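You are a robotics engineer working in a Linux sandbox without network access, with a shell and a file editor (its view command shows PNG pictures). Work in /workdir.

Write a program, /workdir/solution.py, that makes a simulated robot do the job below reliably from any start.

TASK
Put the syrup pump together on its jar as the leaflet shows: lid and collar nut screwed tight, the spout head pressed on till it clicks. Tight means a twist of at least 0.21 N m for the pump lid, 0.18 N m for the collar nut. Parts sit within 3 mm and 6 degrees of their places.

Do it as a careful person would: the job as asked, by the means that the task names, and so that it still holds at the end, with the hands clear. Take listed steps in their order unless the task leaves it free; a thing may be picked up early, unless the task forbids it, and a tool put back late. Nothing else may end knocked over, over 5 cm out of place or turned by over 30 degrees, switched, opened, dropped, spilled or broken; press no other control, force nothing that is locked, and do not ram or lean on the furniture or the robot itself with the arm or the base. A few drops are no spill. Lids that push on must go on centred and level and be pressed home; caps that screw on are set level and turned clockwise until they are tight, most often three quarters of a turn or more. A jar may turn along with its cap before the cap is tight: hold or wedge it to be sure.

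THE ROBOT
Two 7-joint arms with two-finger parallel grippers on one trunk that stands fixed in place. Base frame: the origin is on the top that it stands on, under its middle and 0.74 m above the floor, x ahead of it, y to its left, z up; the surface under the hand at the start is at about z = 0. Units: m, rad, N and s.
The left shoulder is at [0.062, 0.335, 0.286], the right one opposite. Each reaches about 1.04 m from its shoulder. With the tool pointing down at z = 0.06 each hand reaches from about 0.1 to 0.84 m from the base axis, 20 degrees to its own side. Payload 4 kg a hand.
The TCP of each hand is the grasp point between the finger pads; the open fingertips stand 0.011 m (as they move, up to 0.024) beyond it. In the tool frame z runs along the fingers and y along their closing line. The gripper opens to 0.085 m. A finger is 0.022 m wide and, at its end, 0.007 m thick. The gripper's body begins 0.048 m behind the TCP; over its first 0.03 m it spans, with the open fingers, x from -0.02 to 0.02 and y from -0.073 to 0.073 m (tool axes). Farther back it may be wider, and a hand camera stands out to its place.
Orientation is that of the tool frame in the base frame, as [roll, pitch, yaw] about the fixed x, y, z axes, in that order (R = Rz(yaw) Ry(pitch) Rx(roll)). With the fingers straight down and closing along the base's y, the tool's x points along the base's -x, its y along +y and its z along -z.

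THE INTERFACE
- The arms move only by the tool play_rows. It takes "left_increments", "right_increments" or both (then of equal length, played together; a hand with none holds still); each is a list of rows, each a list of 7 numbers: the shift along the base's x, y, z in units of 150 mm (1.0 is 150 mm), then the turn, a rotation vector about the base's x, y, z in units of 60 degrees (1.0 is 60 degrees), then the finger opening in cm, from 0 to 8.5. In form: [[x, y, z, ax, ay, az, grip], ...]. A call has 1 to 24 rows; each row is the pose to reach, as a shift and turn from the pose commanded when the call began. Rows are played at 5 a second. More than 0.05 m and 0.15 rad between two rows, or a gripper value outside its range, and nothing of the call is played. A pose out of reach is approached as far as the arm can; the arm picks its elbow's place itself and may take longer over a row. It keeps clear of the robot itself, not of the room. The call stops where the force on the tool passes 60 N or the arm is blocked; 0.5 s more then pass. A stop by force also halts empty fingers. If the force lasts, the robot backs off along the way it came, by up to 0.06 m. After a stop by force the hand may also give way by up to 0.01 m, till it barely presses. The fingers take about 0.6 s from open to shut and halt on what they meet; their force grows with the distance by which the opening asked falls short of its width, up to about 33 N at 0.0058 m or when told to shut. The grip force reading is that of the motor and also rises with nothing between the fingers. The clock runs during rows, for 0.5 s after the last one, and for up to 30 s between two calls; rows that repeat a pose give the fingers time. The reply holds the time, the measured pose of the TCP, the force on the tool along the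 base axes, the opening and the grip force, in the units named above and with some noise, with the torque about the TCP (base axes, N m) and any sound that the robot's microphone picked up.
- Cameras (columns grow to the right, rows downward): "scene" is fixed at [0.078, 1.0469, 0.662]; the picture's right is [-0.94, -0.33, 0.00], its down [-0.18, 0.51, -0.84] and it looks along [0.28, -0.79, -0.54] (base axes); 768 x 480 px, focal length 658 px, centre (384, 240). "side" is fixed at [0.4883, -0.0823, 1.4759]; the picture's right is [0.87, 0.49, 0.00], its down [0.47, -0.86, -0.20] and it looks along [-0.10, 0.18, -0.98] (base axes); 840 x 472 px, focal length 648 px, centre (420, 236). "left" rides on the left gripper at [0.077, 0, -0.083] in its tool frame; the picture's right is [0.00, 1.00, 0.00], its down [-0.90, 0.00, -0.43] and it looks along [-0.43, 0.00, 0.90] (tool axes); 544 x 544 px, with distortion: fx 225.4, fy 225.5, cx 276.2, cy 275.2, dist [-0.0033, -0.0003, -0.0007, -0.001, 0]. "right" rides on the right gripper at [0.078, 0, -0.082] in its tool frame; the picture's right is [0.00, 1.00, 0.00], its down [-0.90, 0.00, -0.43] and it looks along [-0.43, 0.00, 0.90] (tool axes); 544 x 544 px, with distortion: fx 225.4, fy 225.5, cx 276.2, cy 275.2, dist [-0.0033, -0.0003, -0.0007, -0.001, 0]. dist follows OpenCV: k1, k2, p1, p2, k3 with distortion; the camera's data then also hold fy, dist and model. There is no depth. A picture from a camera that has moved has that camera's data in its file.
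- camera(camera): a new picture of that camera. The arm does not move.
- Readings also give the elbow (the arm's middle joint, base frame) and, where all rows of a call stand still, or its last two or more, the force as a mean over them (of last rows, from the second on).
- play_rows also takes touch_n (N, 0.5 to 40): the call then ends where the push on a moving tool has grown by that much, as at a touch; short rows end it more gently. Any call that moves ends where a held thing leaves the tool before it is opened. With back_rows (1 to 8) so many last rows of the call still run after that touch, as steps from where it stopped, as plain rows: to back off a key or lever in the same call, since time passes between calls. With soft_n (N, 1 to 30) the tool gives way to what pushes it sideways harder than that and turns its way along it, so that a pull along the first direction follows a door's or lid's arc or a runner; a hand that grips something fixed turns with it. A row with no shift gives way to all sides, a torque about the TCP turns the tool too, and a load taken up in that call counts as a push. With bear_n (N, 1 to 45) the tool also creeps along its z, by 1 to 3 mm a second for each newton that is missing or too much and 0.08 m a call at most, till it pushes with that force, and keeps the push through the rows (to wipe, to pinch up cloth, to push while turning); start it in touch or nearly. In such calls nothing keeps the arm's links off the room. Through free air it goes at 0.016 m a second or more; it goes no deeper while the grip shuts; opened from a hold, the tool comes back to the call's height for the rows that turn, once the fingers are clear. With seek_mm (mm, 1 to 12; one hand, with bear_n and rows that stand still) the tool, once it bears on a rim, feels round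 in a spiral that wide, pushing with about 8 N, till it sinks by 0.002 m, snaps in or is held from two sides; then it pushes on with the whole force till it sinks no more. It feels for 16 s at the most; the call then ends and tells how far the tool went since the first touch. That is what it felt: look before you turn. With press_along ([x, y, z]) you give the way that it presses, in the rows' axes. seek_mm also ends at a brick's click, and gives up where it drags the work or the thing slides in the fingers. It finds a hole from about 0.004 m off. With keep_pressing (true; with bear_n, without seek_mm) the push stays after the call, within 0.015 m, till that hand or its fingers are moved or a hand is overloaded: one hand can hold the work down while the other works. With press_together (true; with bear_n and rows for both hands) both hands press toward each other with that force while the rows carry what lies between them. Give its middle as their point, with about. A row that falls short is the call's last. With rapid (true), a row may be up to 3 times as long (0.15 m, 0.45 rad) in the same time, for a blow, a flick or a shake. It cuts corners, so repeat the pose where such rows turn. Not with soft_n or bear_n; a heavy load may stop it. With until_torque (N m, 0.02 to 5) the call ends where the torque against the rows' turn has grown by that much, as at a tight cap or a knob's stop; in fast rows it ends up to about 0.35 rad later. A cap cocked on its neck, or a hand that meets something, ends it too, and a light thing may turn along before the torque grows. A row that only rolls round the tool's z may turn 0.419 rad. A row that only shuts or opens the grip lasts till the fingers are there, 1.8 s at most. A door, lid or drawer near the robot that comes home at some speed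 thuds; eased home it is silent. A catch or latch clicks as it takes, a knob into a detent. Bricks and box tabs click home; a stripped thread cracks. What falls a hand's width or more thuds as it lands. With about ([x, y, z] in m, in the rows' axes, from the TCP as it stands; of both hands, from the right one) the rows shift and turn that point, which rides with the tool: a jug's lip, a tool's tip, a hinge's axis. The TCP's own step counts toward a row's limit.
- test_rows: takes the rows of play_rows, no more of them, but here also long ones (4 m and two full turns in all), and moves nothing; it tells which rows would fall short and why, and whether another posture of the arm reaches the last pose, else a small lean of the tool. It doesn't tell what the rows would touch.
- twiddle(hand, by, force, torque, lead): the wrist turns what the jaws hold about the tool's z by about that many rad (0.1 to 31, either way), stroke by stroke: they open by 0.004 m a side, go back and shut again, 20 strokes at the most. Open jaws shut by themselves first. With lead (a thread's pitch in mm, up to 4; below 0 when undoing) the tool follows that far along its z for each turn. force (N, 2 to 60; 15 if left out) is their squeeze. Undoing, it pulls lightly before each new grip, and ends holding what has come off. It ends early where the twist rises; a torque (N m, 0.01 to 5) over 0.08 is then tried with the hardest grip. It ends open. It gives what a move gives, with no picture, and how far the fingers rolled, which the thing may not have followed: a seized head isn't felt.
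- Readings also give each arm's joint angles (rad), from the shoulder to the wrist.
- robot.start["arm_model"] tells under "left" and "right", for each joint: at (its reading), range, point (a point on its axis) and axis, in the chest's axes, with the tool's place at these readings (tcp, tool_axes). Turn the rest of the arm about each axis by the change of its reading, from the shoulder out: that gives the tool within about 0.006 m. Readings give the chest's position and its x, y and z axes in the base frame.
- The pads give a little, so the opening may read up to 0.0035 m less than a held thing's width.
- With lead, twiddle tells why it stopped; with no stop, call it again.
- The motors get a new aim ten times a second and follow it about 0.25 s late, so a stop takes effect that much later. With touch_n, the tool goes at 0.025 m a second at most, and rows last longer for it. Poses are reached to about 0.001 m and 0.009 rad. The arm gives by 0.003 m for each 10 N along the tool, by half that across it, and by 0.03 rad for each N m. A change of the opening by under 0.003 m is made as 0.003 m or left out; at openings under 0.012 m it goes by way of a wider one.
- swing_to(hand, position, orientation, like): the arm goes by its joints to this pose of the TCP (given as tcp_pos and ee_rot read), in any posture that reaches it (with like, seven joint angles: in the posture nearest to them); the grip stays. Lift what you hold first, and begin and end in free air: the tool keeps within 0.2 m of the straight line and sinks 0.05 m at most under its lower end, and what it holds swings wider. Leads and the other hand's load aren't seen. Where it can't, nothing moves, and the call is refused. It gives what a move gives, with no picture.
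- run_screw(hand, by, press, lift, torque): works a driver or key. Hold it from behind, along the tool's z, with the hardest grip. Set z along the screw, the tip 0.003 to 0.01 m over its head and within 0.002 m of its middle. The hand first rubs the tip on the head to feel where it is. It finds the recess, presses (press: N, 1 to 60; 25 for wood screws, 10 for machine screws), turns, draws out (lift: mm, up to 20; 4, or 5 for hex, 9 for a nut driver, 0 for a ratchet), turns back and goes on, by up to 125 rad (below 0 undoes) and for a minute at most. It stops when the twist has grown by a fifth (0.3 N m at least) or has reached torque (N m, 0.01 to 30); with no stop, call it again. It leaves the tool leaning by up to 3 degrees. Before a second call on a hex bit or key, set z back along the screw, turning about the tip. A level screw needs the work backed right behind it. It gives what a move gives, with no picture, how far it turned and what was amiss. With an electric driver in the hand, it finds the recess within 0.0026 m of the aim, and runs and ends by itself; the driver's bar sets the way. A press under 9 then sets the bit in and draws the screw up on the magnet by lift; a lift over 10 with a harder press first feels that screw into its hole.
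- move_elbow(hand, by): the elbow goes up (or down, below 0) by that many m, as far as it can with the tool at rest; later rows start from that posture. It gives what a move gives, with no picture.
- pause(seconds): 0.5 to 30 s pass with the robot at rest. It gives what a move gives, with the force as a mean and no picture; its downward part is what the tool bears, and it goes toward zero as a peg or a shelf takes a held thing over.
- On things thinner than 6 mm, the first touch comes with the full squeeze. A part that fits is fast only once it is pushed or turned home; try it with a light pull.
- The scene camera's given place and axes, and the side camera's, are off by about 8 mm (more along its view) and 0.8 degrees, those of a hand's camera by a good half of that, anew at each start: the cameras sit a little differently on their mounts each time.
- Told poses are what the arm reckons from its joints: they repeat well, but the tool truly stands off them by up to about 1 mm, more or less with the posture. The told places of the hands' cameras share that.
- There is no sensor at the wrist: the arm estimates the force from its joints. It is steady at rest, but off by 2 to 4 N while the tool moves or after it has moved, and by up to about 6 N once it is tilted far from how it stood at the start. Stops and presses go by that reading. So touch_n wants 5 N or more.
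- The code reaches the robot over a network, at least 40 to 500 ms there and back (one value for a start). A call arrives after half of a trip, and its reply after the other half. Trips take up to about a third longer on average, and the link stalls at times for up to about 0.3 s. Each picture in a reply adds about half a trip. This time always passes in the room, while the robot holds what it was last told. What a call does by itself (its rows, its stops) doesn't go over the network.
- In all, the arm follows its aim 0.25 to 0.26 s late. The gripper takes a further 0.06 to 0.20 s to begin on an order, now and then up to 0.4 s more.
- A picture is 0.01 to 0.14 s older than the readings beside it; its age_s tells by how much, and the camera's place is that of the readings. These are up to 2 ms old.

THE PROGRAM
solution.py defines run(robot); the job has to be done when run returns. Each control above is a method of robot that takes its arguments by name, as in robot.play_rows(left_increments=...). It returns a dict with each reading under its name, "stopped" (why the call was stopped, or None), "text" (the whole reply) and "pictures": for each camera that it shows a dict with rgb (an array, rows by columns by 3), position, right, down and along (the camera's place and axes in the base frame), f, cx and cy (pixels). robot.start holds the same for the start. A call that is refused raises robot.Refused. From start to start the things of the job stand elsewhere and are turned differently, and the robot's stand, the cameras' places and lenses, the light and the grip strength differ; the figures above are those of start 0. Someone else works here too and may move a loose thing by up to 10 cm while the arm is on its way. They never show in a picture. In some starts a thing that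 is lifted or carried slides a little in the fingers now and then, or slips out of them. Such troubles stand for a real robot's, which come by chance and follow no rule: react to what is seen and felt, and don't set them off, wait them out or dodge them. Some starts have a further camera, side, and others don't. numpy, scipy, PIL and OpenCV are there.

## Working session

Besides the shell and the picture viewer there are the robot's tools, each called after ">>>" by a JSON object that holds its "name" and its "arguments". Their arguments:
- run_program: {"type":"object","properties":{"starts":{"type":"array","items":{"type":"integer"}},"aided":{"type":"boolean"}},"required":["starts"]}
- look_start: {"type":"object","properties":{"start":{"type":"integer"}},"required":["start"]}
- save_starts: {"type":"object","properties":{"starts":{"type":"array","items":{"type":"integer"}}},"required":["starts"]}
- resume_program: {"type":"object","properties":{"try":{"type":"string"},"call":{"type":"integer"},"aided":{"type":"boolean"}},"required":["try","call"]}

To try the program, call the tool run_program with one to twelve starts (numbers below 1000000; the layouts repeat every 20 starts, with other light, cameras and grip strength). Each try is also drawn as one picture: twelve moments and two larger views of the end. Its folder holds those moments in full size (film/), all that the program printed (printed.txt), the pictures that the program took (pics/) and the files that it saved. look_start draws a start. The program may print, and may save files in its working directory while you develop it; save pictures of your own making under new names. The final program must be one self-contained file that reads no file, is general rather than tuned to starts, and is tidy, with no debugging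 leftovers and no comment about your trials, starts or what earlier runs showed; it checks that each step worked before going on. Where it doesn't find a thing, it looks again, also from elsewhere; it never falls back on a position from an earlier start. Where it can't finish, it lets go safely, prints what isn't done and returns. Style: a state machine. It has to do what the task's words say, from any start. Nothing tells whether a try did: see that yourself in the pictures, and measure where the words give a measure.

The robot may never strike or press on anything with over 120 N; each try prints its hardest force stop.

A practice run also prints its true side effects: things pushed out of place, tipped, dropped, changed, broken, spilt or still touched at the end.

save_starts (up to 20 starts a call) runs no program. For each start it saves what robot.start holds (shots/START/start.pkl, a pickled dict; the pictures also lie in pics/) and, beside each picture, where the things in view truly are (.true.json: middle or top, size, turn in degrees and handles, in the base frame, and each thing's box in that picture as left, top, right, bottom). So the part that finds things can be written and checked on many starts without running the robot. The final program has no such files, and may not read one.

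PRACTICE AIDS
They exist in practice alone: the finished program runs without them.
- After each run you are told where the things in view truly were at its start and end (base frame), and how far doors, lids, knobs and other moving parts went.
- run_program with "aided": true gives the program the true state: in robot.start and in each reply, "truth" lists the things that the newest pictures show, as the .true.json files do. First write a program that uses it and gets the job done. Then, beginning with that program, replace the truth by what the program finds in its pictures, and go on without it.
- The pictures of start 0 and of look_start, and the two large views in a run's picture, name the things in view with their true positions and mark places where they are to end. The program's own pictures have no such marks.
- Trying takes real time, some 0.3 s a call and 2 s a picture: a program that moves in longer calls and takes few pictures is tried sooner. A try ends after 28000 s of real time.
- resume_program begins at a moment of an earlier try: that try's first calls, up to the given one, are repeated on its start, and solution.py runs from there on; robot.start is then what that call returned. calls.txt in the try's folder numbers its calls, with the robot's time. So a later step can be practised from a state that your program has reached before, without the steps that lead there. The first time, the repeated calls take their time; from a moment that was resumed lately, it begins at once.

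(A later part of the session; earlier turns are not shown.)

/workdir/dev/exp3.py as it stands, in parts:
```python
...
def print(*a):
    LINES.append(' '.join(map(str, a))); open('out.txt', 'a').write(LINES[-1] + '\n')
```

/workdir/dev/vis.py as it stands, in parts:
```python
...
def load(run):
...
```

```bash
cd /workdir && ls runs/027_start152 && grep -n "not where it was\|not in its place" runs/027_start*/out.txt; cat dev/wrap.py
```

```text
calls.txt
film
film.png
log.pkl
out.txt
pics
printed.txt
solution.py
runs/027_start148/out.txt:75:approach: the pump lid is not where it was
runs/027_start148/out.txt:339:check: the spout head is not in its place
runs/027_start149/out.txt:48:approach: the pump lid is not where it was
runs/027_start152/out.txt:421:check: the syrup jar is not where it was
runs/027_start152/out.txt:455:check: the syrup jar is not where it was
runs/027_start153/out.txt:21:approach: the pump lid is not where it was
runs/027_start155/out.txt:22:approach: the pump lid is not where it was
runs/027_start155/out.txt:344:check: the spout head is not in its place
runs/027_start161/out.txt:310:check: the spout head is not in its place

# ---- development wrapper
import builtins, traceback
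np.set_printoptions(precision=1, suppress=True, linewidth=200)
STATES = 'survey search read_label choose approach grip lift set_down align insert press release screw check check_bore recover finish'.split()
MAX_SETBACKS = 5
def dev_job(robot):
    out = open('out.txt', 'w'); G = globals(); real_print = builtins.print
    def note(*a): real_print(*a, file=out, flush=True)
    def both(*a):
        note(*a)
        if not str(a[0]).startswith('   #'): real_print(*a)
    G['print'] = both; G['note'] = note
    spy = Spy(robot); job = Job(spy); job.spy = spy
    def truth(name):
        for t in spy.log[-1]['reply'].get('truth', []):
            if t['name'] == name: return truth_pose(t)
    def err(thing, T):
        U = truth(thing.name)
        if U is None or T is None: return 'no truth'
        a = np.arccos(np.clip(abs(T[:3, 2] @ U[:3, 2]) if thing is BARREL else T[:3, 2] @ U[:3, 2], -1, 1)) if thing.round or thing is SPRING else length(gap(T, U)[1])
        c = UP * 0.0695 if thing is BARREL else thing.centre
        return f'err {(transform(T, c) - transform(U, c)) * 1000} {a / DEGREE * (thing is not BALL):.1f}deg'
    job.err = err; job.truth = truth
    E = job.eyes
    def patch(obj, name, after):
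        f = obj[name] if isinstance(obj, dict) else getattr(obj, name)
        def g(*a, **k):
            r = f(*a, **k); after(r, *a, **k); return r
        obj.__setitem__(name, g) if isinstance(obj, dict) else setattr(obj, name, g)
    patch(E, 'refind', lambda r, th, *a, **k: spy.tag.startswith(('survey', 'search')) or note(f'      refind {th.name} {r[0]:.2f} {err(th, r[1])}'))
    patch(E, 'find_on_pump', lambda r, p, h, v: note(f'      on pump {p.name} {r[0]:.2f} off {(r[1][:3, 3] - UP * h) * 1000} lean {lean_of(r[1]) / DEGREE:.1f} yaw {yaw_of(r[1]) / DEGREE:.1f} {err(p, job.world.poses[JAR] @ r[1])}'))
    patch(G, 'fit_held', lambda r, p, v, i: note(f'      held {p.name} change {(transform(r, p.centre) - transform(i, p.centre)) * 1000} {length(gap(r, i)[1]) / DEGREE:.1f}deg {err(p, v.tool @ r)}'))
    patch(E, 'is_there', lambda r, th, *a: r or note(f'      NOT THERE {th.name}'))
    patch(E, 'lies_otherwise', lambda r, p, v: r and note(f'      LIES OTHERWISE {p.name} {err(p, job.world.poses[p])}'))
    patch(G, 'bore_contrast', lambda r, *a: note(f'      bore {r:.2f}'))
    def after_label(r, v, j):
        U = truth(JAR.name); note(f'      label {r if r is None else round(r / DEGREE + 90)} true {U is not None and round(yaw_of(U) / DEGREE)}')
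    patch(G, 'label_bearing', after_label)
    def after_update(r, *a, **k):
        T = {}
        for e in spy.log[-60:]:
            if e['tag'] == spy.tag: T.update({t['name']: t for t in e['reply'].get('truth', [])})
        spy.log.append(dict(n=spy.n, call='note', tag=spy.tag, args={}, reply=dict(truth=list(T.values()))))
        note('      top', (job.world.top.ravel() * 100).round(), 'walls', job.world.walls)
        for th in THINGS: note('      ', th.name, job.world.poses[th][:3, 3] * 1000 if th in job.world.poses else 'MISSING', err(th, job.world.poses.get(th)))
    patch(E, 'update', after_update)
    def after_shoot(r, arm):
        spy.log[-1]['world'] = dict(poses={t.name: T for t, T in job.world.poses.items()}, stacked={t.name: T for t, T in job.world.stacked.items()}, inside=job.inside, top=job.world.top)
    patch(E, 'shoot', after_shoot)
    patch(job, 'twist', lambda r, *a: note(f'      twist {a[0]:.2f} -> {r} total {job.turned[job.plan.part]:.2f}', spy.st(job.plan.arm)))
    patch(job, 'lower', lambda r, *a: note('      lower', spy.st(job.plan.arm), f'foot {1000 * job.foot_height():.1f}', err(job.plan.part, job.plan.arm.pose @ job.inside)))
    def wrapped(name, f):
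        def g():
            if spy.last['clock'] > 1500: raise RuntimeError('dev time limit')
            spy.tag = f'{name} {job.part.name}'; t0 = time.process_time(); note(f'#{spy.n} t={spy.last["clock"]:.0f} {spy.tag}')
            r = f(); p = job.plan
            if name == 'choose' and p: note(f'      plan {p.arm.name} {p.part.name} cost {p.cost:.2f} tilt {180 - lean_of(p.hold.pose) / DEGREE:.0f} to lean {-1 if p.target is None else lean_of(p.target) / DEGREE:.0f} w {p.hold.width:.4f} final {p.final} cpu {time.process_time() - t0:.1f}')
            if name in ('grip', 'press'): note('      ', spy.st(p.arm))
            return r
        g.__name__ = name; return g
    for name in STATES: setattr(job, name, wrapped(name, getattr(job, name)))
    return job
def run(robot):
    job = dev_job(robot)
    try: job.run()
    except Exception: print(traceback.format_exc()[-1500:])
    finally: job.spy.save()
```

```bash
cd /workdir && sed -n 395,500p runs/027_start152/out.txt | cut -c1-170; echo ------148; sed -n 315,375p runs/027_start148/out.txt | cut -c1-170
```

```text
      refind syrup jar 1.04 err [-2.  -0.7 -0.5] 0.0deg
      label None true 81
      refind syrup jar 0.97 err [-0.9 -0.3 -0.4] 0.0deg
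      label 441 true 81
      refind syrup jar 0.94 err [-1.   0.  -0.3] 0.0deg
      label 441 true 81
#596 t=1076 choose spout head
      plan left spout head cost 2.38 tilt 0 to lean 0 w 0.0378 final True cpu 0.8
#596 t=1076 approach spout head
      refind spout head 1.06 err [ 0.8  0.9 -0.1] 0.1deg
      refind spout head 1.07 err [ 0.8  1.  -0. ] 0.1deg
#603 t=1087 grip spout head
       #606 t=1091.7 p=[0.4238, 0.094, 0.0264] yaw=-1.096 q7=0.482 F=[0.3, 1.0, 2.0] T=[-0.3, 0.02, 0.11] w=0.0372 g=42.7
#606 t=1092 lift spout head
#607 t=1092 align spout head
      held spout head change [-0.1  0.   0.5] 2.1deg err [-0.7  1.1  2.5] 4.8deg
      refind syrup jar 1.28 err [-2.   2.1 -0.6] 0.0deg
#611 t=1100 insert spout head
      lower #612 t=1101.1 p=[0.4465, -0.1216, 0.2466] yaw=1.185 q7=-1.831 F=[0.3, 0.7, 5.1] T=[-0.15, -0.07, 0.21] w=0.0372 g=42.2 foot 219.4 err [-0.4 -0.1  2.3] 5.3deg
#612 t=1101 press spout head
   #614 play_rows: heard: snap
       #614 t=1104.7 p=[0.4474, -0.1221, 0.2377] yaw=1.181 q7=-1.82 F=[-0.1, 1.3, 19.4] T=[0.07, 0.08, 0.19] w=0.0372 g=42.5
#614 t=1105 release spout head
#617 t=1109 check spout head
      refind syrup jar 0.92 err [-1.8  2.1 -0.6] 0.0deg
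      NOT THERE syrup jar
check: the syrup jar is not where it was
#622 t=1114 recover spout head
#622 t=1114 survey spout head
      top [-14. -48. 111.  40.] walls [(array([-0., -1., -0.]), np.float64(0.4650000000000228))]
       syrup jar [ 446.7 -123.2   -0.1] err [-1.3 -0.2 -0.6] 0.0deg
       leaflet [ 621.5 -338.8   -1. ] err [-1.5  0.2 -1.5] 0.0deg
       pump lid [ 446.7 -123.2  104.9] err [-1.3 -0.2 -0.6] 0.0deg
       drain rack [244.2 -65.9  -0.2] err [-0.8 -0.9 -0.2] 0.2deg
       collar nut [ 446.7 -123.2  136.2] err [-1.3 -0.2 -0.3] 0.0deg
       pump barrel [ 446.7 -123.2   17.9] err [-1.3 -1.2 -0.6] 0.0deg
       spout head [ 446.7 -123.2  209.9] err [-0.3 -1.6  1.9] 5.0deg
       guide bush [ 446.7 -123.2  148.9] err [-1.3 -1.2 -0.6] 0.0deg
       portion ring [ 446.7 -123.2  173.9] err [-1.3 -0.2 -0.1] 0.0deg
       pump plunger [ 446.7 -123.2  130.9] err [-0.3 -1.2 -0.1] 0.0deg
       pump spring [ 446.7 -123.2   85.9] err [-1.3 -1.2 -0.6] 0.0deg
       valve ball [ 446.7 -123.2   83.9] err [-1.3 -1.2 -0.1] 0.0deg
#649 t=1157 choose spout head
      plan left spout head cost 2.38 tilt 0 to lean 0 w 0.0378 final True cpu 0.0
#649 t=1157 read_label spout head
      refind syrup jar 1.00 err [-0.8  0.1 -0.3] 0.0deg
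      label None true 81
      refind syrup jar 1.02 err [-1.8 -1.  -0.4] 0.0deg
      label None true 81
      refind syrup jar 0.93 err [-1.   0.  -0.4] 0.0deg
      label 441 true 81
      refind syrup jar 0.93 err [-0.9 -0.2 -0.3] 0.0deg
      label 441 true 81
#664 t=1188 choose spout head
      plan left spout head cost 2.38 tilt 0 to lean 0 w 0.0378 final True cpu 0.0
#664 t=1188 check spout head
      refind syrup jar 1.09 err [-0.7  2.9 -0.7] 0.0deg
      on pump spout head 1.08 off [-0.3 -0.4  1.5] lean 4.2 yaw 0.3 err [1.  2.  3.3] 5.8deg
      refind syrup jar 1.00 err [-0.6  2.8 -0.7] 0.0deg
      NOT THERE syrup jar
check: the syrup jar is not where it was
#674 t=1205 recover spout head
#674 t=1205 survey spout head
      top [-14. -48. 111.  40.] walls [(array([-0., -1., -0.]), np.float64(0.4650000000000228))]
       syrup jar [ 446.9 -122.8   -0.2] err [-1.1  0.2 -0.7] 0.0deg
       leaflet [ 622.1 -339.1   -1. ] err [-1.  -0.1 -1.5] 0.1deg
       pump lid [ 446.9 -122.8  104.8] err [-1.1  0.2 -0.7] 0.0deg
       drain rack [245.2 -65.7  -0.2] err [ 0.2 -0.7 -0.2] 0.0deg
       collar nut [ 446.9 -122.8  136.1] err [-1.1  0.2 -0.4] 0.0deg
       pump barrel [ 446.9 -122.8   17.8] err [-1.1 -0.8 -0.7] 0.0deg
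       spout head [ 446.9 -122.8  209.8] err [-0.1 -1.2  1.8] 5.0deg
       guide bush [ 446.9 -122.8  148.8] err [-1.1 -0.8 -0.7] 0.0deg
       portion ring [ 446.9 -122.8  173.8] err [-1.1  0.2 -0.2] 0.0deg
       pump plunger [ 446.9 -122.8  130.8] err [-0.1 -0.8 -0.2] 0.0deg
       pump spring [ 446.9 -122.8   85.8] err [-1.1 -0.8 -0.7] 0.0deg
       valve ball [ 446.9 -122.8   83.8] err [-1.1 -0.8 -0.2] 0.0deg
#701 t=1245 choose spout head
      plan left spout head cost 2.38 tilt 0 to lean 0 w 0.0378 final True cpu 0.0
#701 t=1245 read_label spout head
      refind syrup jar 0.97 err [-0.6 -0.1 -0.3] 0.0deg
      label None true 81
      refind syrup jar 1.04 err [-1.6 -1.  -0.4] 0.0deg
      label None true 81
      refind syrup jar 0.90 err [-0.9  0.  -0.4] 0.0deg
      label 441 true 81
      refind syrup jar 0.91 err [-1.2 -0.2 -0.3] 0.0deg
      label 441 true 81
#716 t=1279 choose spout head
      plan left spout head cost 2.38 tilt 0 to lean 0 w 0.0378 final True cpu 0.0
#716 t=1279 check spout head
      refind syrup jar 1.08 err [-0.4  2.7 -0.6] 0.0deg
      on pump spout head 1.20 off [-0.2 -0.5  1.5] lean 3.9 yaw 0.3 err [1.3 1.9 3.3] 5.8deg
#723 t=1290 choose spout head
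      plan left spout head cost 2.38 tilt 0 to lean 0 w 0.0378 final True cpu 0.0
#723 t=1290 finish spout head
the pump is put together
------148
      plan left spout head cost 1.77 tilt 0 to lean 0 w 0.0378 final True cpu 0.8
#467 t=1000 approach spout head
      refind spout head 1.07 err [-0.3 -0.1  0. ] 0.1deg
      refind spout head 1.07 err [-0.3 -0.1  0. ] 0.1deg
      refind spout head 1.03 err [-0.2 -0.3  0.1] 0.2deg
#475 t=1017 grip spout head
       #478 t=1022.8 p=[0.4867, -0.009, 0.027] yaw=1.328 q7=-1.747 F=[-1.1, -0.4, 0.6] T=[0.16, -0.12, 0.18] w=0.0377 g=31.2
#478 t=1023 lift spout head
#479 t=1024 align spout head
      held spout head change [ 0.2 -0.  -0.4] 2.4deg err [0.6 0.  0.8] 2.6deg
      refind syrup jar 1.35 err [ 0.4 -0.3 -0.7] 0.0deg
#483 t=1031 insert spout head
      lower #484 t=1032.5 p=[0.2748, 0.0398, 0.2444] yaw=0.796 q7=-1.667 F=[-1.9, 0.9, 4.9] T=[-0.05, -0.12, 0.35] w=0.0377 g=31.3 foot 218.1 err [-0.1 -0.1  0.1] 3.0deg
#484 t=1032 press spout head
   #486 play_rows: heard: snap
       #486 t=1036.5 p=[0.2749, 0.0396, 0.2376] yaw=0.795 q7=-1.662 F=[-4.3, 3.7, 26.6] T=[0.14, 0.14, 0.24] w=0.0377 g=32.3
#486 t=1036 release spout head
#489 t=1041 check spout head
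      refind syrup jar 1.20 err [ 0.4 -0.6 -0.6] 0.0deg
      on pump spout head 1.42 off [0.3 0.4 1.6] lean 0.9 yaw -2.8 err [-0.3 -0.7  0.5] 1.1deg
      refind syrup jar 1.25 err [ 0.4 -0.5 -0.6] 0.0deg
      on pump spout head 1.38 off [0.2 0.5 1.5] lean 0.9 yaw -2.8 err [-0.2 -0.6  0.4] 0.7deg
      refind syrup jar 1.25 err [ 0.4 -0.5 -0.7] 0.0deg
      on pump spout head 1.34 off [0.3 0.4 1.3] lean 0.7 yaw -2.8 err [-0.3 -0.6  0.2] 1.0deg
check: the spout head is not in its place
#501 t=1062 choose spout head
      plan left spout head cost 0.65 tilt 0 to lean -1 w 0.0378 final True cpu 0.1
#501 t=1062 approach spout head
      refind syrup jar 1.20 err [ 0.7 -0.6 -0.7] 0.0deg
      refind syrup jar 1.22 err [ 0.6 -0.6 -0.8] 0.0deg
#507 t=1073 grip spout head
       #510 t=1079.2 p=[0.2742, 0.0399, 0.2378] yaw=-0.78 q7=-0.152 F=[-1.9, -0.6, 1.1] T=[0.07, -0.09, 0.16] w=0.0377 g=31.9
#510 t=1079 press spout head
       #516 t=1090.6 p=[0.2772, 0.0377, 0.1985] yaw=-0.733 q7=-0.192 F=[-4.3, 6.4, 44.2] T=[0.17, -0.19, 0.32] w=0.0391 g=26.0
#516 t=1091 release spout head
#519 t=1095 check spout head
      refind syrup jar 1.16 err [ 0.5 -0.4 -0.7] 0.0deg
      on pump spout head 1.38 off [0.3 0.3 2. ] lean 1.3 yaw 1.4 err [ 0.3 -0.7  1.7] 3.3deg
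#524 t=1099 choose spout head
      plan left spout head cost 0.65 tilt 0 to lean -1 w 0.0378 final True cpu 0.0
#524 t=1099 finish spout head
the pump is put together
```

```bash
cd /workdir && echo ----155; sed -n 322,375p runs/027_start155/out.txt | cut -c1-170; echo ------161; sed -n 290,345p runs/027_start161/out.txt | cut -c1-170; cat dev/vis.py
```

```text
----155
      refind spout head 0.91 err [-1.2 -0.2  4. ] 9.0deg
      refind spout head 0.89 err [-1.8 -0.2  4.1] 9.0deg
#467 t=919 grip spout head
       #470 t=924.7 p=[0.3136, -0.1024, 0.0409] yaw=-0.235 q7=-1.23 F=[-0.4, -0.1, -0.6] T=[0.04, -0.2, -0.01] w=0.0381 g=32.5
#470 t=925 lift spout head
#471 t=926 align spout head
      held spout head change [ 0.4 -0.1 -0.4] 2.1deg err [-0.3  0.7  4.4] 9.8deg
      refind syrup jar 1.30 err [-0.9  0.3 -0.6] 0.0deg
#475 t=933 insert spout head
   #476 play_rows: stopped in row 4 (left hand): the force on the tool changed by as much as was asked; the commanded pose now lies on the row's line, as far along as the
      lower #476 t=935.3 p=[0.2641, 0.1422, 0.251] yaw=-1.728 q7=0.572 F=[-1.6, 0.6, 1.4] T=[-0.08, -0.23, 0.01] w=0.0381 g=32.3 foot 218.7 err [0.3 0.9 3.7] 8.6deg
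#476 t=935 press spout head
   #478 play_rows: heard: snap
       #478 t=939.2 p=[0.2648, 0.1402, 0.242] yaw=-1.726 q7=0.557 F=[-2.0, 4.6, 22.0] T=[-0.04, -0.09, 0.06] w=0.0381 g=32.0
#478 t=939 release spout head
#481 t=943 check spout head
      refind syrup jar 1.16 err [-0.5  0.4 -0.8] 0.0deg
      on pump spout head 1.47 off [0.2 0.9 1.9] lean 0.9 yaw -3.6 err [0.1 0.4 1.6] 2.0deg
      refind syrup jar 1.18 err [-0.3  0.2 -0.7] 0.0deg
      on pump spout head 1.34 off [0.3 0.8 1.9] lean 1.2 yaw -3.5 err [0.1 0.4 1.6] 2.3deg
      refind syrup jar 1.15 err [-0.6  0.  -0.5] 0.0deg
      on pump spout head 1.18 off [-0.   0.8  2.2] lean 0.8 yaw -3.6 err [0.1 0.  2.3] 1.8deg
check: the spout head is not in its place
#492 t=958 choose spout head
      plan left spout head cost 0.55 tilt 0 to lean -1 w 0.0378 final True cpu 0.1
#492 t=958 approach spout head
      refind syrup jar 1.26 err [-1.5 -0.3 -0.5] 0.0deg
      refind syrup jar 1.23 err [-1.5 -0.3 -0.5] 0.0deg
#498 t=966 grip spout head
       #501 t=971.6 p=[0.2634, 0.1406, 0.239] yaw=-0.71 q7=-0.11 F=[1.1, 0.4, -0.4] T=[-0.11, 0.18, 0.08] w=0.0381 g=33.0
#501 t=972 press spout head
       #507 t=982.4 p=[0.266, 0.1377, 0.1984] yaw=-0.646 q7=-0.325 F=[-4.1, 6.9, 44.1] T=[-0.32, -0.11, 0.04] w=0.04 g=27.1
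#507 t=982 release spout head
#510 t=986 check spout head
      refind syrup jar 1.15 err [-1.6 -0.1 -0.5] 0.0deg
      on pump spout head 1.42 off [0.5 0.4 1.7] lean 1.0 yaw -0.5 err [-1.5 -0.6  0.7] 1.1deg
#515 t=990 choose spout head
      plan left spout head cost 0.55 tilt 0 to lean -1 w 0.0378 final True cpu 0.0
#515 t=990 finish spout head
the pump is put together
------161
      refind spout head 0.89 err [-0.  -0.1 -2.9] 3.0deg
#415 t=783 grip spout head
       #418 t=788.7 p=[0.3195, -0.1036, 0.0271] yaw=1.409 q7=0.26 F=[-1.6, -0.5, -0.1] T=[0.0, -0.18, 0.13] w=0.0381 g=37.5
#418 t=789 lift spout head
#419 t=790 align spout head
      held spout head change [ 0.1  0.  -0.8] 2.4deg err [ 0.3 -0.3 -1.8] 4.4deg
      refind syrup jar 1.29 err [ 0.3  1.2 -0.5] 0.0deg
#423 t=796 insert spout head
      lower #424 t=797.8 p=[0.4146, 0.132, 0.2461] yaw=0.392 q7=-0.578 F=[-2.2, -1.1, 6.8] T=[0.05, -0.18, 0.07] w=0.0381 g=38.2 foot 220.2 err [-0.8 -0.4 -1.8] 3.5deg
#424 t=798 press spout head
   #426 play_rows: heard: snap
       #426 t=801.6 p=[0.4147, 0.1323, 0.2364] yaw=0.392 q7=-0.578 F=[-3.0, -2.0, 19.7] T=[0.0, -0.05, 0.06] w=0.0375 g=37.1
#426 t=802 release spout head
#429 t=806 check spout head
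      refind syrup jar 1.16 err [ 0.3  1.  -0.6] 0.0deg
      on pump spout head 1.33 off [-0.3  0.1  1.5] lean 0.5 yaw 2.1 err [ 1.  -0.1  0.4] 0.5deg
      refind syrup jar 1.19 err [ 0.2  1.1 -0.5] 0.0deg
      on pump spout head 1.28 off [-0.3  0.1  1.5] lean 0.5 yaw 2.1 err [ 0.9 -0.   0.5] 0.5deg
      refind syrup jar 1.22 err [ 0.1  1.1 -0.5] 0.0deg
      on pump spout head 1.22 off [-0.2 -0.1  1.2] lean 0.9 yaw 2.1 err [ 0.8 -0.   0.2] 0.9deg
check: the spout head is not in its place
#440 t=821 choose spout head
      plan left spout head cost 0.71 tilt 0 to lean -1 w 0.0378 final True cpu 0.1
#440 t=821 approach spout head
      refind syrup jar 1.33 err [ 0.9  1.2 -0.5] 0.0deg
      refind syrup jar 1.33 err [ 0.9  1.2 -0.5] 0.0deg
#447 t=835 grip spout head
       #450 t=840.5 p=[0.4155, 0.1317, 0.2385] yaw=0.388 q7=-1.079 F=[0.7, 0.8, 0.1] T=[0.06, 0.09, 0.06] w=0.0375 g=37.8
#450 t=840 press spout head
       #456 t=851.8 p=[0.4174, 0.1307, 0.1989] yaw=0.347 q7=-1.073 F=[-1.9, 3.9, 26.6] T=[-0.11, 0.1, -0.02] w=0.0393 g=31.6
#456 t=852 release spout head
#459 t=855 check spout head
      refind syrup jar 1.25 err [ 0.8  0.9 -0.5] 0.0deg
      on pump spout head 1.44 off [-0.6  0.5  1.3] lean 0.6 yaw -0.1 err [1.  0.4 0.3] 0.6deg
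#464 t=859 choose spout head
      plan left spout head cost 0.71 tilt 0 to lean -1 w 0.0378 final True cpu 0.0
#464 t=859 finish spout head
the pump is put together
"""Offline helpers: exec the sources, load logged pictures, draw overlays."""
import glob, pickle, sys, os, time
for _f in sorted(glob.glob(os.environ.get('SRC','/workdir/src')+'/*.py')): exec(compile(open(_f).read(), _f, 'exec'))
exec(open('/workdir/dev/common.py').read())
sys.path.insert(0, '/workdir/dev')
from show import pics, sheet, label
np.set_printoptions(precision=2, suppress=True, linewidth=170)
RUNS = sorted(os.path.basename(d) for d in glob.glob('/workdir/runs/009_*') + glob.glob('/workdir/runs/010_*'))
def tool_of(p):
    l, c = p['last'], p['cam']
    return pose_of(l[c + '_tcp_pos'], Rotation.from_euler('xyz', l[c + '_ee_rot']).as_matrix())
def crop(view, centre, half, size=400, marks=(), text=''):
    k = size / (2 * half); c = np.array(centre, float)
    M = np.array([[k, 0, size / 2 - k * c[0]], [0, k, size / 2 - k * c[1]]])
    im = cv2.warpAffine(view.rgb, M, (size, size), flags=cv2.INTER_CUBIC)
    for px, col in marks:
        for q in px: cv2.circle(im, tuple(np.rint((np.clip(k * (q - c) + size / 2, -999, 9999)) * 16).astype(int).tolist()), 14, col, -1, cv2.LINE_AA, 4)
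    return label(im, text)
def overlay(view, shapes, pose, size=400, text='', pad=1.25, screens=()):
    P, px, n = view.edges(shapes, pose, screens)
    h = view.project(transform(pose, np.vstack([x for s in shapes for x in s.hulls]))); lo, hi = np.clip(h.min(0), 0, 544), np.clip(h.max(0), 0, 544)
    return crop(view, (lo + hi) / 2, max(8, pad * (hi - lo).max() / 2), size, [(px, (0, 255, 255))], text)
MOUNT = pickle.load(open('/workdir/dev/mount.pkl', 'rb')); _TOLD = {}
def load(run):
    P = pics(run); st = pickle.load(open(f'/workdir/runs/{run}/log.pkl', 'rb'))[0]['reply']
    for c in ('left', 'right'):
        _TOLD[run, c] = inverse(tool_of(dict(last=st, cam=c))) @ camera_pose(st['pictures'][c])
        if (run, c) not in MOUNT:
            MOUNT[run, c] = find_mount([st['pictures'][c]] + [p['pic'] for p in P if p['cam'] == c and p['last'][c + '_gripper_width'] > 0.084][:4], _TOLD[run, c])[0]
            pickle.dump(MOUNT, open('/workdir/dev/mount.pkl', 'wb'))
    for i, p in enumerate(P):
        p['run'], p['i'] = run, i; p['tool'] = camera_pose(p['pic']) @ inverse(_TOLD[run, p['cam']]); p['w'] = p['last'][p['cam'] + '_gripper_width']
        p['T'] = {t['name']: t for t in p['truth'] or []}
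    return P
def view_of(p):
    v = View(p['pic'], p['tool'] @ MOUNT[p['run'], p['cam']]); v.tool = p['tool']; v.rgb = p['pic']['rgb']
    v.block(v.free, [transform(p['tool'], h) for h in gripper_hulls(p['w'])]); return v
def true_pose(p, name):
    T = truth_pose(p['T'][name])
    if name == 'pump barrel' and T[2, 2] < 0: T = T @ shift(z=0.139) @ turn(x=np.pi)
    return T
_WOOD = {}
def full_view(p, P):
    v = view_of(p); k = p['run'], p['cam']
    if k not in _WOOD: _WOOD[k] = wood_shade([view_of(q) for q in P if q['cam'] == p['cam'] and (q['tag'].startswith('survey') or q['tag'] == '')])
    v.wood = _WOOD[k]; return v
def error(thing, T, U):
    d = (transform(T, thing.centre) - transform(U, thing.centre)) * 1000
    a = np.arccos(np.clip(T[:3, 2] @ U[:3, 2], -1, 1)) / DEGREE if thing.round or thing is SPRING else length(gap(T, U)[1]) / DEGREE
    return np.r_[d, a]

class FakeRig:
    def __init__(s, run):
        st = pickle.load(open(f'/workdir/runs/{run}/log.pkl', 'rb'))[0]['reply']
        s.robot = type('R', (), dict(start=st))(); s.arms = [Arm(n, st) for n in ('left', 'right')]
    def picture(s, arm): return s.p['pic']
    def other(s, arm): return s.arms[arm is s.arms[0]]
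def eyes_for(run):
    P = load(run); rig = FakeRig(run); world = World(rig.arms); eyes = Eyes(rig, world)
    for a in rig.arms: eyes.mounts[a] = MOUNT[run, a.name]
    def shot(p):
        for a in rig.arms: a.read(p['last'])
        rig.p = p; arm = rig.arms[p['cam'] == 'right']; return arm, eyes.shoot(arm)
    def look(p):
        arm, sh = shot(p); v = eyes.develop(arm, [sh])[0]; v.rgb = p['pic']['rgb']; return v
    for a in rig.arms: eyes.develop(a, [shot(p)[1] for p in P if p['cam'] == a.name and (p['tag'].startswith('survey') or p['tag'] == '')][:4])
    return P, eyes, look

def set_world(W, p):
    w = p['world']; W.poses = {PARTS[n]: T.copy() for n, T in w['poses'].items()}; W.stacked = {PARTS[n]: T for n, T in w['stacked'].items()}; W.top = w['top']
    if LEAFLET in W.poses and W.top is not None: W.place_wall()
def groups(P, prefix):
    out = []
    for p in P:
        if p['tag'].startswith(prefix):
            if out and out[-1][-1]['i'] == p['i'] - 1: out[-1].append(p)
            else: out.append([p])
    return out
```

```bash
cd /workdir && cat dev/common.py | head -60; for r in runs/02[2-7]_*; do [ -f $r/out.txt ] && { echo $r; grep -E "held spout|on pump spout" $r/out.txt | cut -c1-120; }; done
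```

```text
import pickle, time
PARTS = {p.name: p for p in THINGS}
def truth_pose(t):
    part = PARTS.get(t['name']); yaw = t['yaw'] * DEGREE; tilt = t['tilt'] * DEGREE
    R = turn(z=yaw) @ turn(x=tilt) if t['name'] != 'valve ball' else np.eye(4)
    off = shift(z=-t['size'][2] / 2)
    if part is SPOUT: off = off @ shift(x=-0.032)
    return shift(*t['centre']) @ R @ off
STD = ('clock','_tcp_pos','_ee_rot','_ft_force','_ft_torque','_gripper_width','_grip_force','_joint angles','_elbow','chest','joints allow','mean force','stops so far','taken')
class Spy:
    """Wraps the robot: logs every call."""
    def __init__(s, robot, strip=False):
        s.robot = robot; s.Refused = robot.Refused; s.start = robot.start; s.log = []; s.n = 0; s.tag = ''; s.last = robot.start
        s.truth = {t['name']: t for t in robot.start.get('truth', [])}
        s.log.append(dict(n=0, call='start', tag='', args={}, reply=robot.start))
    def __getattr__(s, name):
        f = getattr(s.robot, name)
        def g(**kw):
            s.n += 1
            try: r = f(**kw)
            except s.Refused as e:
                print('   #%d refused %s %s' % (s.n, name, e)); raise
            if 'clock' in r: s.last = r
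            if name == 'camera': s.truth.update({t['name']: t for t in r.get('truth', [])})
            s.log.append(dict(n=s.n, call=name, tag=s.tag, args=kw, reply=r))
            ex = [l for l in r['text'].split('\n') if not any(k in l.split(':')[0] for k in STD)]
            if ex: print('   #%d %s: %s' % (s.n, name, ' | '.join(ex)))
            return r
        return g
    def st(s, arm):
        l = s.last; h = arm.name
        return f"#{s.n} t={l['clock']} p={l[h+'_tcp_pos']} yaw={l[h+'_ee_rot'][2]} q7={l[h+'_joint angles'][6]} F={l[h+'_ft_force']} T={l[h+'_ft_torque']} w={l[h+'_gripper_width']} g={l[h+'_grip_force']}"
    def save(s): pickle.dump(s.log, open('log.pkl', 'wb'))
runs/022_start130
runs/023_start143
runs/024_start131
runs/026_start134
      held spout head change [-0.1 -0.  -0.2] 0.2deg err [-0.1  1.   0.1] 1.3deg
      on pump spout head 1.42 off [ 0.6 -0.2  2.1] lean 0.8 yaw 1.4 err [-0.5  0.9  1.1] 1.7deg
runs/026_start137
      held spout head change [ 0.9 -0.  -0.8] 0.1deg err [-1.  -0.5  1. ] 3.9deg
      held spout head change [ 0.1 -0.1 -0.4] 2.9deg err [ 0.2 -0.7  1.2] 1.0deg
      on pump spout head 1.27 off [-0.1 -0.3  1.4] lean 1.2 yaw 0.7 err [-0.1 -0.7  1.5] 2.0deg
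runs/027_start148
      held spout head change [ 0.2 -0.  -0.4] 2.4deg err [0.6 0.  0.8] 2.6deg
      on pump spout head 1.42 off [0.3 0.4 1.6] lean 0.9 yaw -2.8 err [-0.3 -0.7  0.5] 1.1deg
      on pump spout head 1.38 off [0.2 0.5 1.5] lean 0.9 yaw -2.8 err [-0.2 -0.6  0.4] 0.7deg
      on pump spout head 1.34 off [0.3 0.4 1.3] lean 0.7 yaw -2.8 err [-0.3 -0.6  0.2] 1.0deg
      on pump spout head 1.38 off [0.3 0.3 2. ] lean 1.3 yaw 1.4 err [ 0.3 -0.7  1.7] 3.3deg
runs/027_start149
      on pump spout head -0.22 off [ 0.   0.1 -0.1] lean 0.1 yaw -163.8 err [102.4  20.1 218.3] 179.9deg
      held spout head change [-0.6 -0.   0.2] 1.0deg err [-1.8  0.4  7.2] 9.6deg
      held spout head change [ 0.   0.6 -1. ] 1.3deg err [-0.9  0.7 -0.2] 0.7deg
      held spout head change [-1.1  0.  -0. ] 0.3deg err [-1.4 -1.4 -0.4] 0.6deg
      on pump spout head 1.37 off [ 0.1 -0.2  1.1] lean 0.4 yaw 0.0 err [-1.3 -1.2  0. ] 0.4deg
runs/027_start150
runs/027_start151
      held spout head change [ 0.6 -0.1 -0.9] 0.1deg err [-0.6 -0.1  1. ] 0.2deg
      on pump spout head 1.51 off [-1.3 -0.5  1.9] lean 0.6 yaw -0.4 err [-0.4  1.   2. ] 0.8deg
runs/027_start152
      on pump spout head -0.23 off [0.1 0.1 1. ] lean 0.3 yaw -23.7 err [  -9.3 -154.9  219. ] 179.7deg
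      held spout head change [0.5 0.  0.3] 0.3deg err [-0.6 -3.1  9.3] 15.6deg
      held spout head change [-0.3 -0.3  0.3] 2.9deg err [-0.9  0.5  1.1] 2.7deg
      on pump spout head -0.25 off [0.2 0.  1.4] lean 0.4 yaw -19.9 err [  24.1 -215.5  220.1] 109.1deg
      held spout head change [-0.1  0.   0.5] 2.1deg err [-0.7  1.1  2.5] 4.8deg
      on pump spout head 1.08 off [-0.3 -0.4  1.5] lean 4.2 yaw 0.3 err [1.  2.  3.3] 5.8deg
      on pump spout head 1.20 off [-0.2 -0.5  1.5] lean 3.9 yaw 0.3 err [1.3 1.9 3.3] 5.8deg
runs/027_start153
      held spout head change [ 0.3 -0.  -0.5] 0.4deg err [-0.7  0.1  0.8] 0.5deg
      on pump spout head 1.48 off [0.2 0.6 1.7] lean 1.5 yaw 0.0 err [-0.8  0.3  1.7] 2.2deg
runs/027_start155
      held spout head change [-1.   0.  -0.9] 2.9deg err [-2.  -0.5  0.8] 1.3deg
      on pump spout head -0.26 off [ 0.  -0.3 -1.3] lean 0.5 yaw 95.9 err [-51.  242.7 213.9] 16.0deg
      held spout head change [ 0.4 -0.1 -0.4] 2.1deg err [-0.3  0.7  4.4] 9.8deg
      on pump spout head 1.47 off [0.2 0.9 1.9] lean 0.9 yaw -3.6 err [0.1 0.4 1.6] 2.0deg
      on pump spout head 1.34 off [0.3 0.8 1.9] lean 1.2 yaw -3.5 err [0.1 0.4 1.6] 2.3deg
      on pump spout head 1.18 off [-0.   0.8  2.2] lean 0.8 yaw -3.6 err [0.1 0.  2.3] 1.8deg
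      on pump spout head 1.42 off [0.5 0.4 1.7] lean 1.0 yaw -0.5 err [-1.5 -0.6  0.7] 1.1deg
runs/027_start157
      held spout head change [ 0.6 -0.  -0.1] 0.0deg err [-1.1  1.1  0.5] 4.0deg
      held spout head change [ 0.7 -0.   0. ] 0.3deg err [-2.  -0.5  0.4] 0.8deg
      on pump spout head 1.42 off [1.  0.2 1.6] lean 1.0 yaw 1.4 err [-1.3 -0.1  1.4] 1.5deg
runs/027_start160
      held spout head change [ 0.6 -0.  -0.2] 0.3deg err [-2.  -0.6  0.1] 0.3deg
      on pump spout head 1.30 off [-0.3 -0.3  1.4] lean 1.6 yaw 0.4 err [-0.2  0.4  0.4] 1.0deg
runs/027_start161
      held spout head change [-0.2 -0.  -0.9] 2.9deg err [0.4 0.1 1.3] 0.1deg
      on pump spout head -0.20 off [-0.5 -0.  -0.6] lean 1.7 yaw 6.6 err [ 95.6 233.9 215. ] 54.4deg
      held spout head change [ 0.1  0.  -0.8] 2.4deg err [ 0.3 -0.3 -1.8] 4.4deg
      on pump spout head 1.33 off [-0.3  0.1  1.5] lean 0.5 yaw 2.1 err [ 1.  -0.1  0.4] 0.5deg
      on pump spout head 1.28 off [-0.3  0.1  1.5] lean 0.5 yaw 2.1 err [ 0.9 -0.   0.5] 0.5deg
      on pump spout head 1.22 off [-0.2 -0.1  1.2] lean 0.9 yaw 2.1 err [ 0.8 -0.   0.2] 0.9deg
      on pump spout head 1.44 off [-0.6  0.5  1.3] lean 0.6 yaw -0.1 err [1.  0.4 0.3] 0.6deg
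runs/027_start162
      held spout head change [-1.2  0.  -2.2] 0.1deg err [0.8 0.6 1.3] 0.2deg
      on pump spout head 1.44 off [ 0.2 -0.1  2. ] lean 0.8 yaw 0.0 err [ 0.2 -0.4  0.9] 0.3deg
runs/027_start163
      held spout head change [ 0.5 -0.   0. ] 0.2deg err [0.2 0.9 0.4] 0.3deg
      on pump spout head -0.21 off [-0.2 -0.1  0.1] lean 0.2 yaw 174.8 err [ -13.4 -205.5  218.8] 56.2deg
      held spout head change [ 0.  -0.1 -0.2] 1.1deg err [-0.8  2.   0.8] 3.2deg
      on pump spout head 1.36 off [-0.  -0.6  0.9] lean 0.8 yaw 1.0 err [-0.3  1.4 -0.1] 0.8deg
```

```bash
cd /workdir && export OMP_NUM_THREADS=1 && cat > dev/t_sp2.py <<'E'
import pickle, glob, sys
for r in sorted(glob.glob('/workdir/runs/027_*')):
    L = pickle.load(open(r + '/log.pkl', 'rb'))
    print(r[-8:])
    last = None
    for e in L:
        if 'spout head' not in e['tag']: continue
        for t in e['reply'].get('truth', []) or []:
            if t['name'] == 'spout head':
                s = {k: v for k, v in t.items() if k not in ('name', 'box', 'boxes', 'size')}
                key = e['tag'].split()[0]
                if key in ('approach', 'align', 'insert', 'press', 'release', 'check') and (key, str(s)) != last:
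                    print('   ', e['n'], key, s); last = key, str(s)
E
python3 dev/t_sp2.py | cut -c1-220 | head -90
```

```text
start148
    468 approach {'centre': [0.503, -0.036, 0.013], 'yaw': -59.0, 'tilt': 0, 'foot_top_z': [0.0, 0.026]}
    480 align {'centre': [0.277, 0.009, 0.256], 'yaw': -87.0, 'tilt': 0, 'foot_top_z': [0.243, 0.269]}
    481 align {'centre': [0.277, 0.009, 0.255], 'yaw': -87.0, 'tilt': 0, 'foot_top_z': [0.242, 0.268]}
    483 align {'centre': [0.275, 0.008, 0.243], 'yaw': -90.0, 'tilt': 0, 'foot_top_z': [0.23, 0.257]}
    484 insert {'centre': [0.275, 0.008, 0.231], 'yaw': -90.0, 'tilt': 0, 'foot_top_z': [0.218, 0.244]}
    485 press {'centre': [0.276, 0.008, 0.229], 'yaw': -90.0, 'tilt': 0, 'foot_top_z': [0.215, 0.242]}
    486 press {'centre': [0.276, 0.008, 0.224], 'yaw': -90.0, 'tilt': 0, 'foot_top_z': [0.211, 0.237]}
    487 release {'centre': [0.276, 0.008, 0.224], 'yaw': -90.0, 'tilt': 0, 'foot_top_z': [0.211, 0.238]}
    488 release {'centre': [0.275, 0.009, 0.224], 'yaw': -90.0, 'tilt': 1, 'foot_top_z': [0.211, 0.238]}
    490 check {'centre': [0.275, 0.009, 0.224], 'yaw': -90.0, 'tilt': 1, 'foot_top_z': [0.211, 0.238]}
    502 approach {'centre': [0.275, 0.009, 0.224], 'yaw': -90.0, 'tilt': 1, 'foot_top_z': [0.211, 0.238]}
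    511 press {'centre': [0.276, 0.008, 0.224], 'yaw': -87.0, 'tilt': 1, 'foot_top_z': [0.211, 0.238]}
    513 press {'centre': [0.277, 0.007, 0.224], 'yaw': -87.0, 'tilt': 1, 'foot_top_z': [0.211, 0.238]}
    514 press {'centre': [0.278, 0.007, 0.223], 'yaw': -87.0, 'tilt': 2, 'foot_top_z': [0.209, 0.238]}
    515 press {'centre': [0.278, 0.007, 0.223], 'yaw': -86.0, 'tilt': 1, 'foot_top_z': [0.209, 0.237]}
    516 press {'centre': [0.279, 0.006, 0.223], 'yaw': -86.0, 'tilt': 3, 'foot_top_z': [0.207, 0.238]}
    517 release {'centre': [0.279, 0.007, 0.223], 'yaw': -86.0, 'tilt': 3, 'foot_top_z': [0.207, 0.238]}
    518 release {'centre': [0.277, 0.009, 0.223], 'yaw': -86.0, 'tilt': 2, 'foot_top_z': [0.209, 0.238]}
    520 check {'centre': [0.277, 0.009, 0.223], 'yaw': -86.0, 'tilt': 2, 'foot_top_z': [0.209, 0.238]}
start149
    378 approach {'centre': [0.251, 0.246, 0.013], 'yaw': 159.0, 'tilt': 0, 'foot_top_z': [0.0, 0.026]}
    388 align {'centre': [0.299, 0.037, 0.012], 'yaw': -54.0, 'tilt': 175, 'foot_top_z': [-0.005, 0.03]}
    389 align {'centre': [0.3, 0.039, 0.013], 'yaw': -52.0, 'tilt': 180, 'foot_top_z': [0.0, 0.026]}
    430 approach {'centre': [0.3, 0.039, 0.013], 'yaw': -52.0, 'tilt': 180, 'foot_top_z': [0.0, 0.026]}
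    453 approach {'centre': [0.528, -0.018, 0.013], 'yaw': 179.0, 'tilt': 90, 'foot_top_z': [-0.014, 0.041]}
    511 approach {'centre': [0.529, -0.021, 0.013], 'yaw': 176.0, 'tilt': 0, 'foot_top_z': [0.0, 0.026]}
    522 align {'centre': [0.381, 0.055, 0.256], 'yaw': -91.0, 'tilt': 0, 'foot_top_z': [0.243, 0.269]}
    523 align {'centre': [0.381, 0.055, 0.256], 'yaw': -91.0, 'tilt': 0, 'foot_top_z': [0.242, 0.269]}
    525 align {'centre': [0.383, 0.053, 0.244], 'yaw': -91.0, 'tilt': 0, 'foot_top_z': [0.231, 0.257]}
    526 insert {'centre': [0.384, 0.052, 0.232], 'yaw': -91.0, 'tilt': 0, 'foot_top_z': [0.219, 0.246]}
    527 press {'centre': [0.384, 0.052, 0.23], 'yaw': -91.0, 'tilt': 0, 'foot_top_z': [0.216, 0.243]}
    528 press {'centre': [0.384, 0.052, 0.228], 'yaw': -91.0, 'tilt': 0, 'foot_top_z': [0.215, 0.241]}
    529 press {'centre': [0.385, 0.052, 0.223], 'yaw': -91.0, 'tilt': 1, 'foot_top_z': [0.21, 0.237]}
    530 release {'centre': [0.385, 0.052, 0.224], 'yaw': -91.0, 'tilt': 1, 'foot_top_z': [0.21, 0.237]}
    531 release {'centre': [0.383, 0.053, 0.224], 'yaw': -91.0, 'tilt': 0, 'foot_top_z': [0.211, 0.237]}
    533 check {'centre': [0.383, 0.053, 0.224], 'yaw': -91.0, 'tilt': 0, 'foot_top_z': [0.211, 0.237]}
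start150
start151
    439 approach {'centre': [0.177, 0.433, 0.013], 'yaw': 117.0, 'tilt': 0, 'foot_top_z': [0.0, 0.026]}
    451 align {'centre': [0.339, 0.045, 0.256], 'yaw': -93.0, 'tilt': 0, 'foot_top_z': [0.243, 0.269]}
    452 align {'centre': [0.339, 0.045, 0.255], 'yaw': -93.0, 'tilt': 0, 'foot_top_z': [0.242, 0.268]}
    454 align {'centre': [0.338, 0.043, 0.243], 'yaw': -93.0, 'tilt': 0, 'foot_top_z': [0.23, 0.256]}
    455 insert {'centre': [0.338, 0.044, 0.232], 'yaw': -93.0, 'tilt': 0, 'foot_top_z': [0.219, 0.245]}
    456 press {'centre': [0.338, 0.045, 0.228], 'yaw': -93.0, 'tilt': 0, 'foot_top_z': [0.215, 0.242]}
    457 press {'centre': [0.339, 0.045, 0.224], 'yaw': -93.0, 'tilt': 0, 'foot_top_z': [0.211, 0.237]}
    458 release {'centre': [0.339, 0.046, 0.224], 'yaw': -93.0, 'tilt': 0, 'foot_top_z': [0.211, 0.237]}
    459 release {'centre': [0.338, 0.044, 0.223], 'yaw': -93.0, 'tilt': 1, 'foot_top_z': [0.21, 0.237]}
    461 check {'centre': [0.338, 0.044, 0.223], 'yaw': -93.0, 'tilt': 1, 'foot_top_z': [0.21, 0.237]}
start152
    439 approach {'centre': [0.549, 0.219, 0.013], 'yaw': 13.0, 'tilt': 0, 'foot_top_z': [0.0, 0.026]}
    450 align {'centre': [0.473, 0.004, 0.013], 'yaw': -61.0, 'tilt': 178, 'foot_top_z': [-0.002, 0.028]}
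    451 align {'centre': [0.473, 0.005, 0.013], 'yaw': -58.0, 'tilt': 180, 'foot_top_z': [0.0, 0.026]}
    498 approach {'centre': [0.473, 0.005, 0.013], 'yaw': -58.0, 'tilt': 180, 'foot_top_z': [0.0, 0.026]}
    517 approach {'centre': [0.408, 0.092, 0.013], 'yaw': -156.0, 'tilt': 90, 'foot_top_z': [-0.014, 0.041]}
    539 approach {'centre': [0.468, 0.085, 0.013], 'yaw': -31.0, 'tilt': 0, 'foot_top_z': [0.0, 0.026]}
    550 align {'centre': [0.444, 0.069, 0.013], 'yaw': -48.0, 'tilt': 0, 'foot_top_z': [0.0, 0.026]}
    597 approach {'centre': [0.444, 0.069, 0.013], 'yaw': -48.0, 'tilt': 0, 'foot_top_z': [0.0, 0.026]}
    608 align {'centre': [0.454, -0.091, 0.254], 'yaw': 79.0, 'tilt': 4, 'foot_top_z': [0.238, 0.271]}
    609 align {'centre': [0.454, -0.091, 0.253], 'yaw': 79.0, 'tilt': 5, 'foot_top_z': [0.235, 0.271]}
    611 align {'centre': [0.452, -0.088, 0.242], 'yaw': 81.0, 'tilt': 5, 'foot_top_z': [0.224, 0.259]}
    612 insert {'centre': [0.452, -0.09, 0.23], 'yaw': 81.0, 'tilt': 5, 'foot_top_z': [0.213, 0.248]}
    613 press {'centre': [0.453, -0.09, 0.226], 'yaw': 81.0, 'tilt': 5, 'foot_top_z': [0.209, 0.244]}
    614 press {'centre': [0.453, -0.09, 0.221], 'yaw': 81.0, 'tilt': 5, 'foot_top_z': [0.203, 0.239]}
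    615 release {'centre': [0.453, -0.09, 0.221], 'yaw': 81.0, 'tilt': 5, 'foot_top_z': [0.203, 0.239]}
    616 release {'centre': [0.452, -0.09, 0.221], 'yaw': 81.0, 'tilt': 5, 'foot_top_z': [0.203, 0.239]}
    618 check {'centre': [0.452, -0.09, 0.221], 'yaw': 81.0, 'tilt': 5, 'foot_top_z': [0.203, 0.239]}
start153
    424 approach {'centre': [0.674, 0.14, 0.013], 'yaw': -97.0, 'tilt': 0, 'foot_top_z': [0.0, 0.026]}
    434 align {'centre': [0.499, 0.032, 0.255], 'yaw': 167.0, 'tilt': 0, 'foot_top_z': [0.242, 0.269]}
    435 align {'centre': [0.499, 0.032, 0.255], 'yaw': 167.0, 'tilt': 0, 'foot_top_z': [0.242, 0.268]}
    437 align {'centre': [0.499, 0.034, 0.244], 'yaw': 167.0, 'tilt': 0, 'foot_top_z': [0.23, 0.257]}
    438 insert {'centre': [0.499, 0.033, 0.232], 'yaw': 167.0, 'tilt': 1, 'foot_top_z': [0.219, 0.246]}
    439 press {'centre': [0.5, 0.033, 0.229], 'yaw': 167.0, 'tilt': 1, 'foot_top_z': [0.215, 0.242]}
    440 press {'centre': [0.5, 0.032, 0.227], 'yaw': 167.0, 'tilt': 1, 'foot_top_z': [0.213, 0.241]}
    441 press {'centre': [0.5, 0.032, 0.223], 'yaw': 167.0, 'tilt': 1, 'foot_top_z': [0.209, 0.237]}
    442 release {'centre': [0.501, 0.032, 0.223], 'yaw': 167.0, 'tilt': 1, 'foot_top_z': [0.209, 0.237]}
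    443 release {'centre': [0.499, 0.033, 0.223], 'yaw': 167.0, 'tilt': 2, 'foot_top_z': [0.208, 0.238]}
    445 check {'centre': [0.499, 0.033, 0.223], 'yaw': 167.0, 'tilt': 2, 'foot_top_z': [0.208, 0.238]}
start155
    389 approach {'centre': [0.177, 0.345, 0.013], 'yaw': 32.0, 'tilt': 0, 'foot_top_z': [0.0, 0.026]}
    410 approach {'centre': [0.505, -0.027, 0.013], 'yaw': -120.0, 'tilt': 0, 'foot_top_z': [0.0, 0.026]}
    420 align {'centre': [0.285, -0.111, 0.017], 'yaw': -164.0, 'tilt': 9, 'foot_top_z': [-0.004, 0.038]}
    461 approach {'centre': [0.285, -0.111, 0.017], 'yaw': -164.0, 'tilt': 9, 'foot_top_z': [-0.004, 0.038]}
    472 align {'centre': [0.251, 0.169, 0.252], 'yaw': 112.0, 'tilt': 9, 'foot_top_z': [0.231, 0.273]}
    474 align {'centre': [0.251, 0.169, 0.252], 'yaw': 112.0, 'tilt': 9, 'foot_top_z': [0.231, 0.274]}
    475 align {'centre': [0.253, 0.171, 0.24], 'yaw': 110.0, 'tilt': 9, 'foot_top_z': [0.219, 0.262]}
    476 insert {'centre': [0.253, 0.171, 0.228], 'yaw': 110.0, 'tilt': 8, 'foot_top_z': [0.207, 0.248]}
    477 press {'centre': [0.254, 0.171, 0.225], 'yaw': 110.0, 'tilt': 8, 'foot_top_z': [0.204, 0.245]}
    478 press {'centre': [0.254, 0.17, 0.224], 'yaw': 110.0, 'tilt': 1, 'foot_top_z': [0.211, 0.237]}
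```

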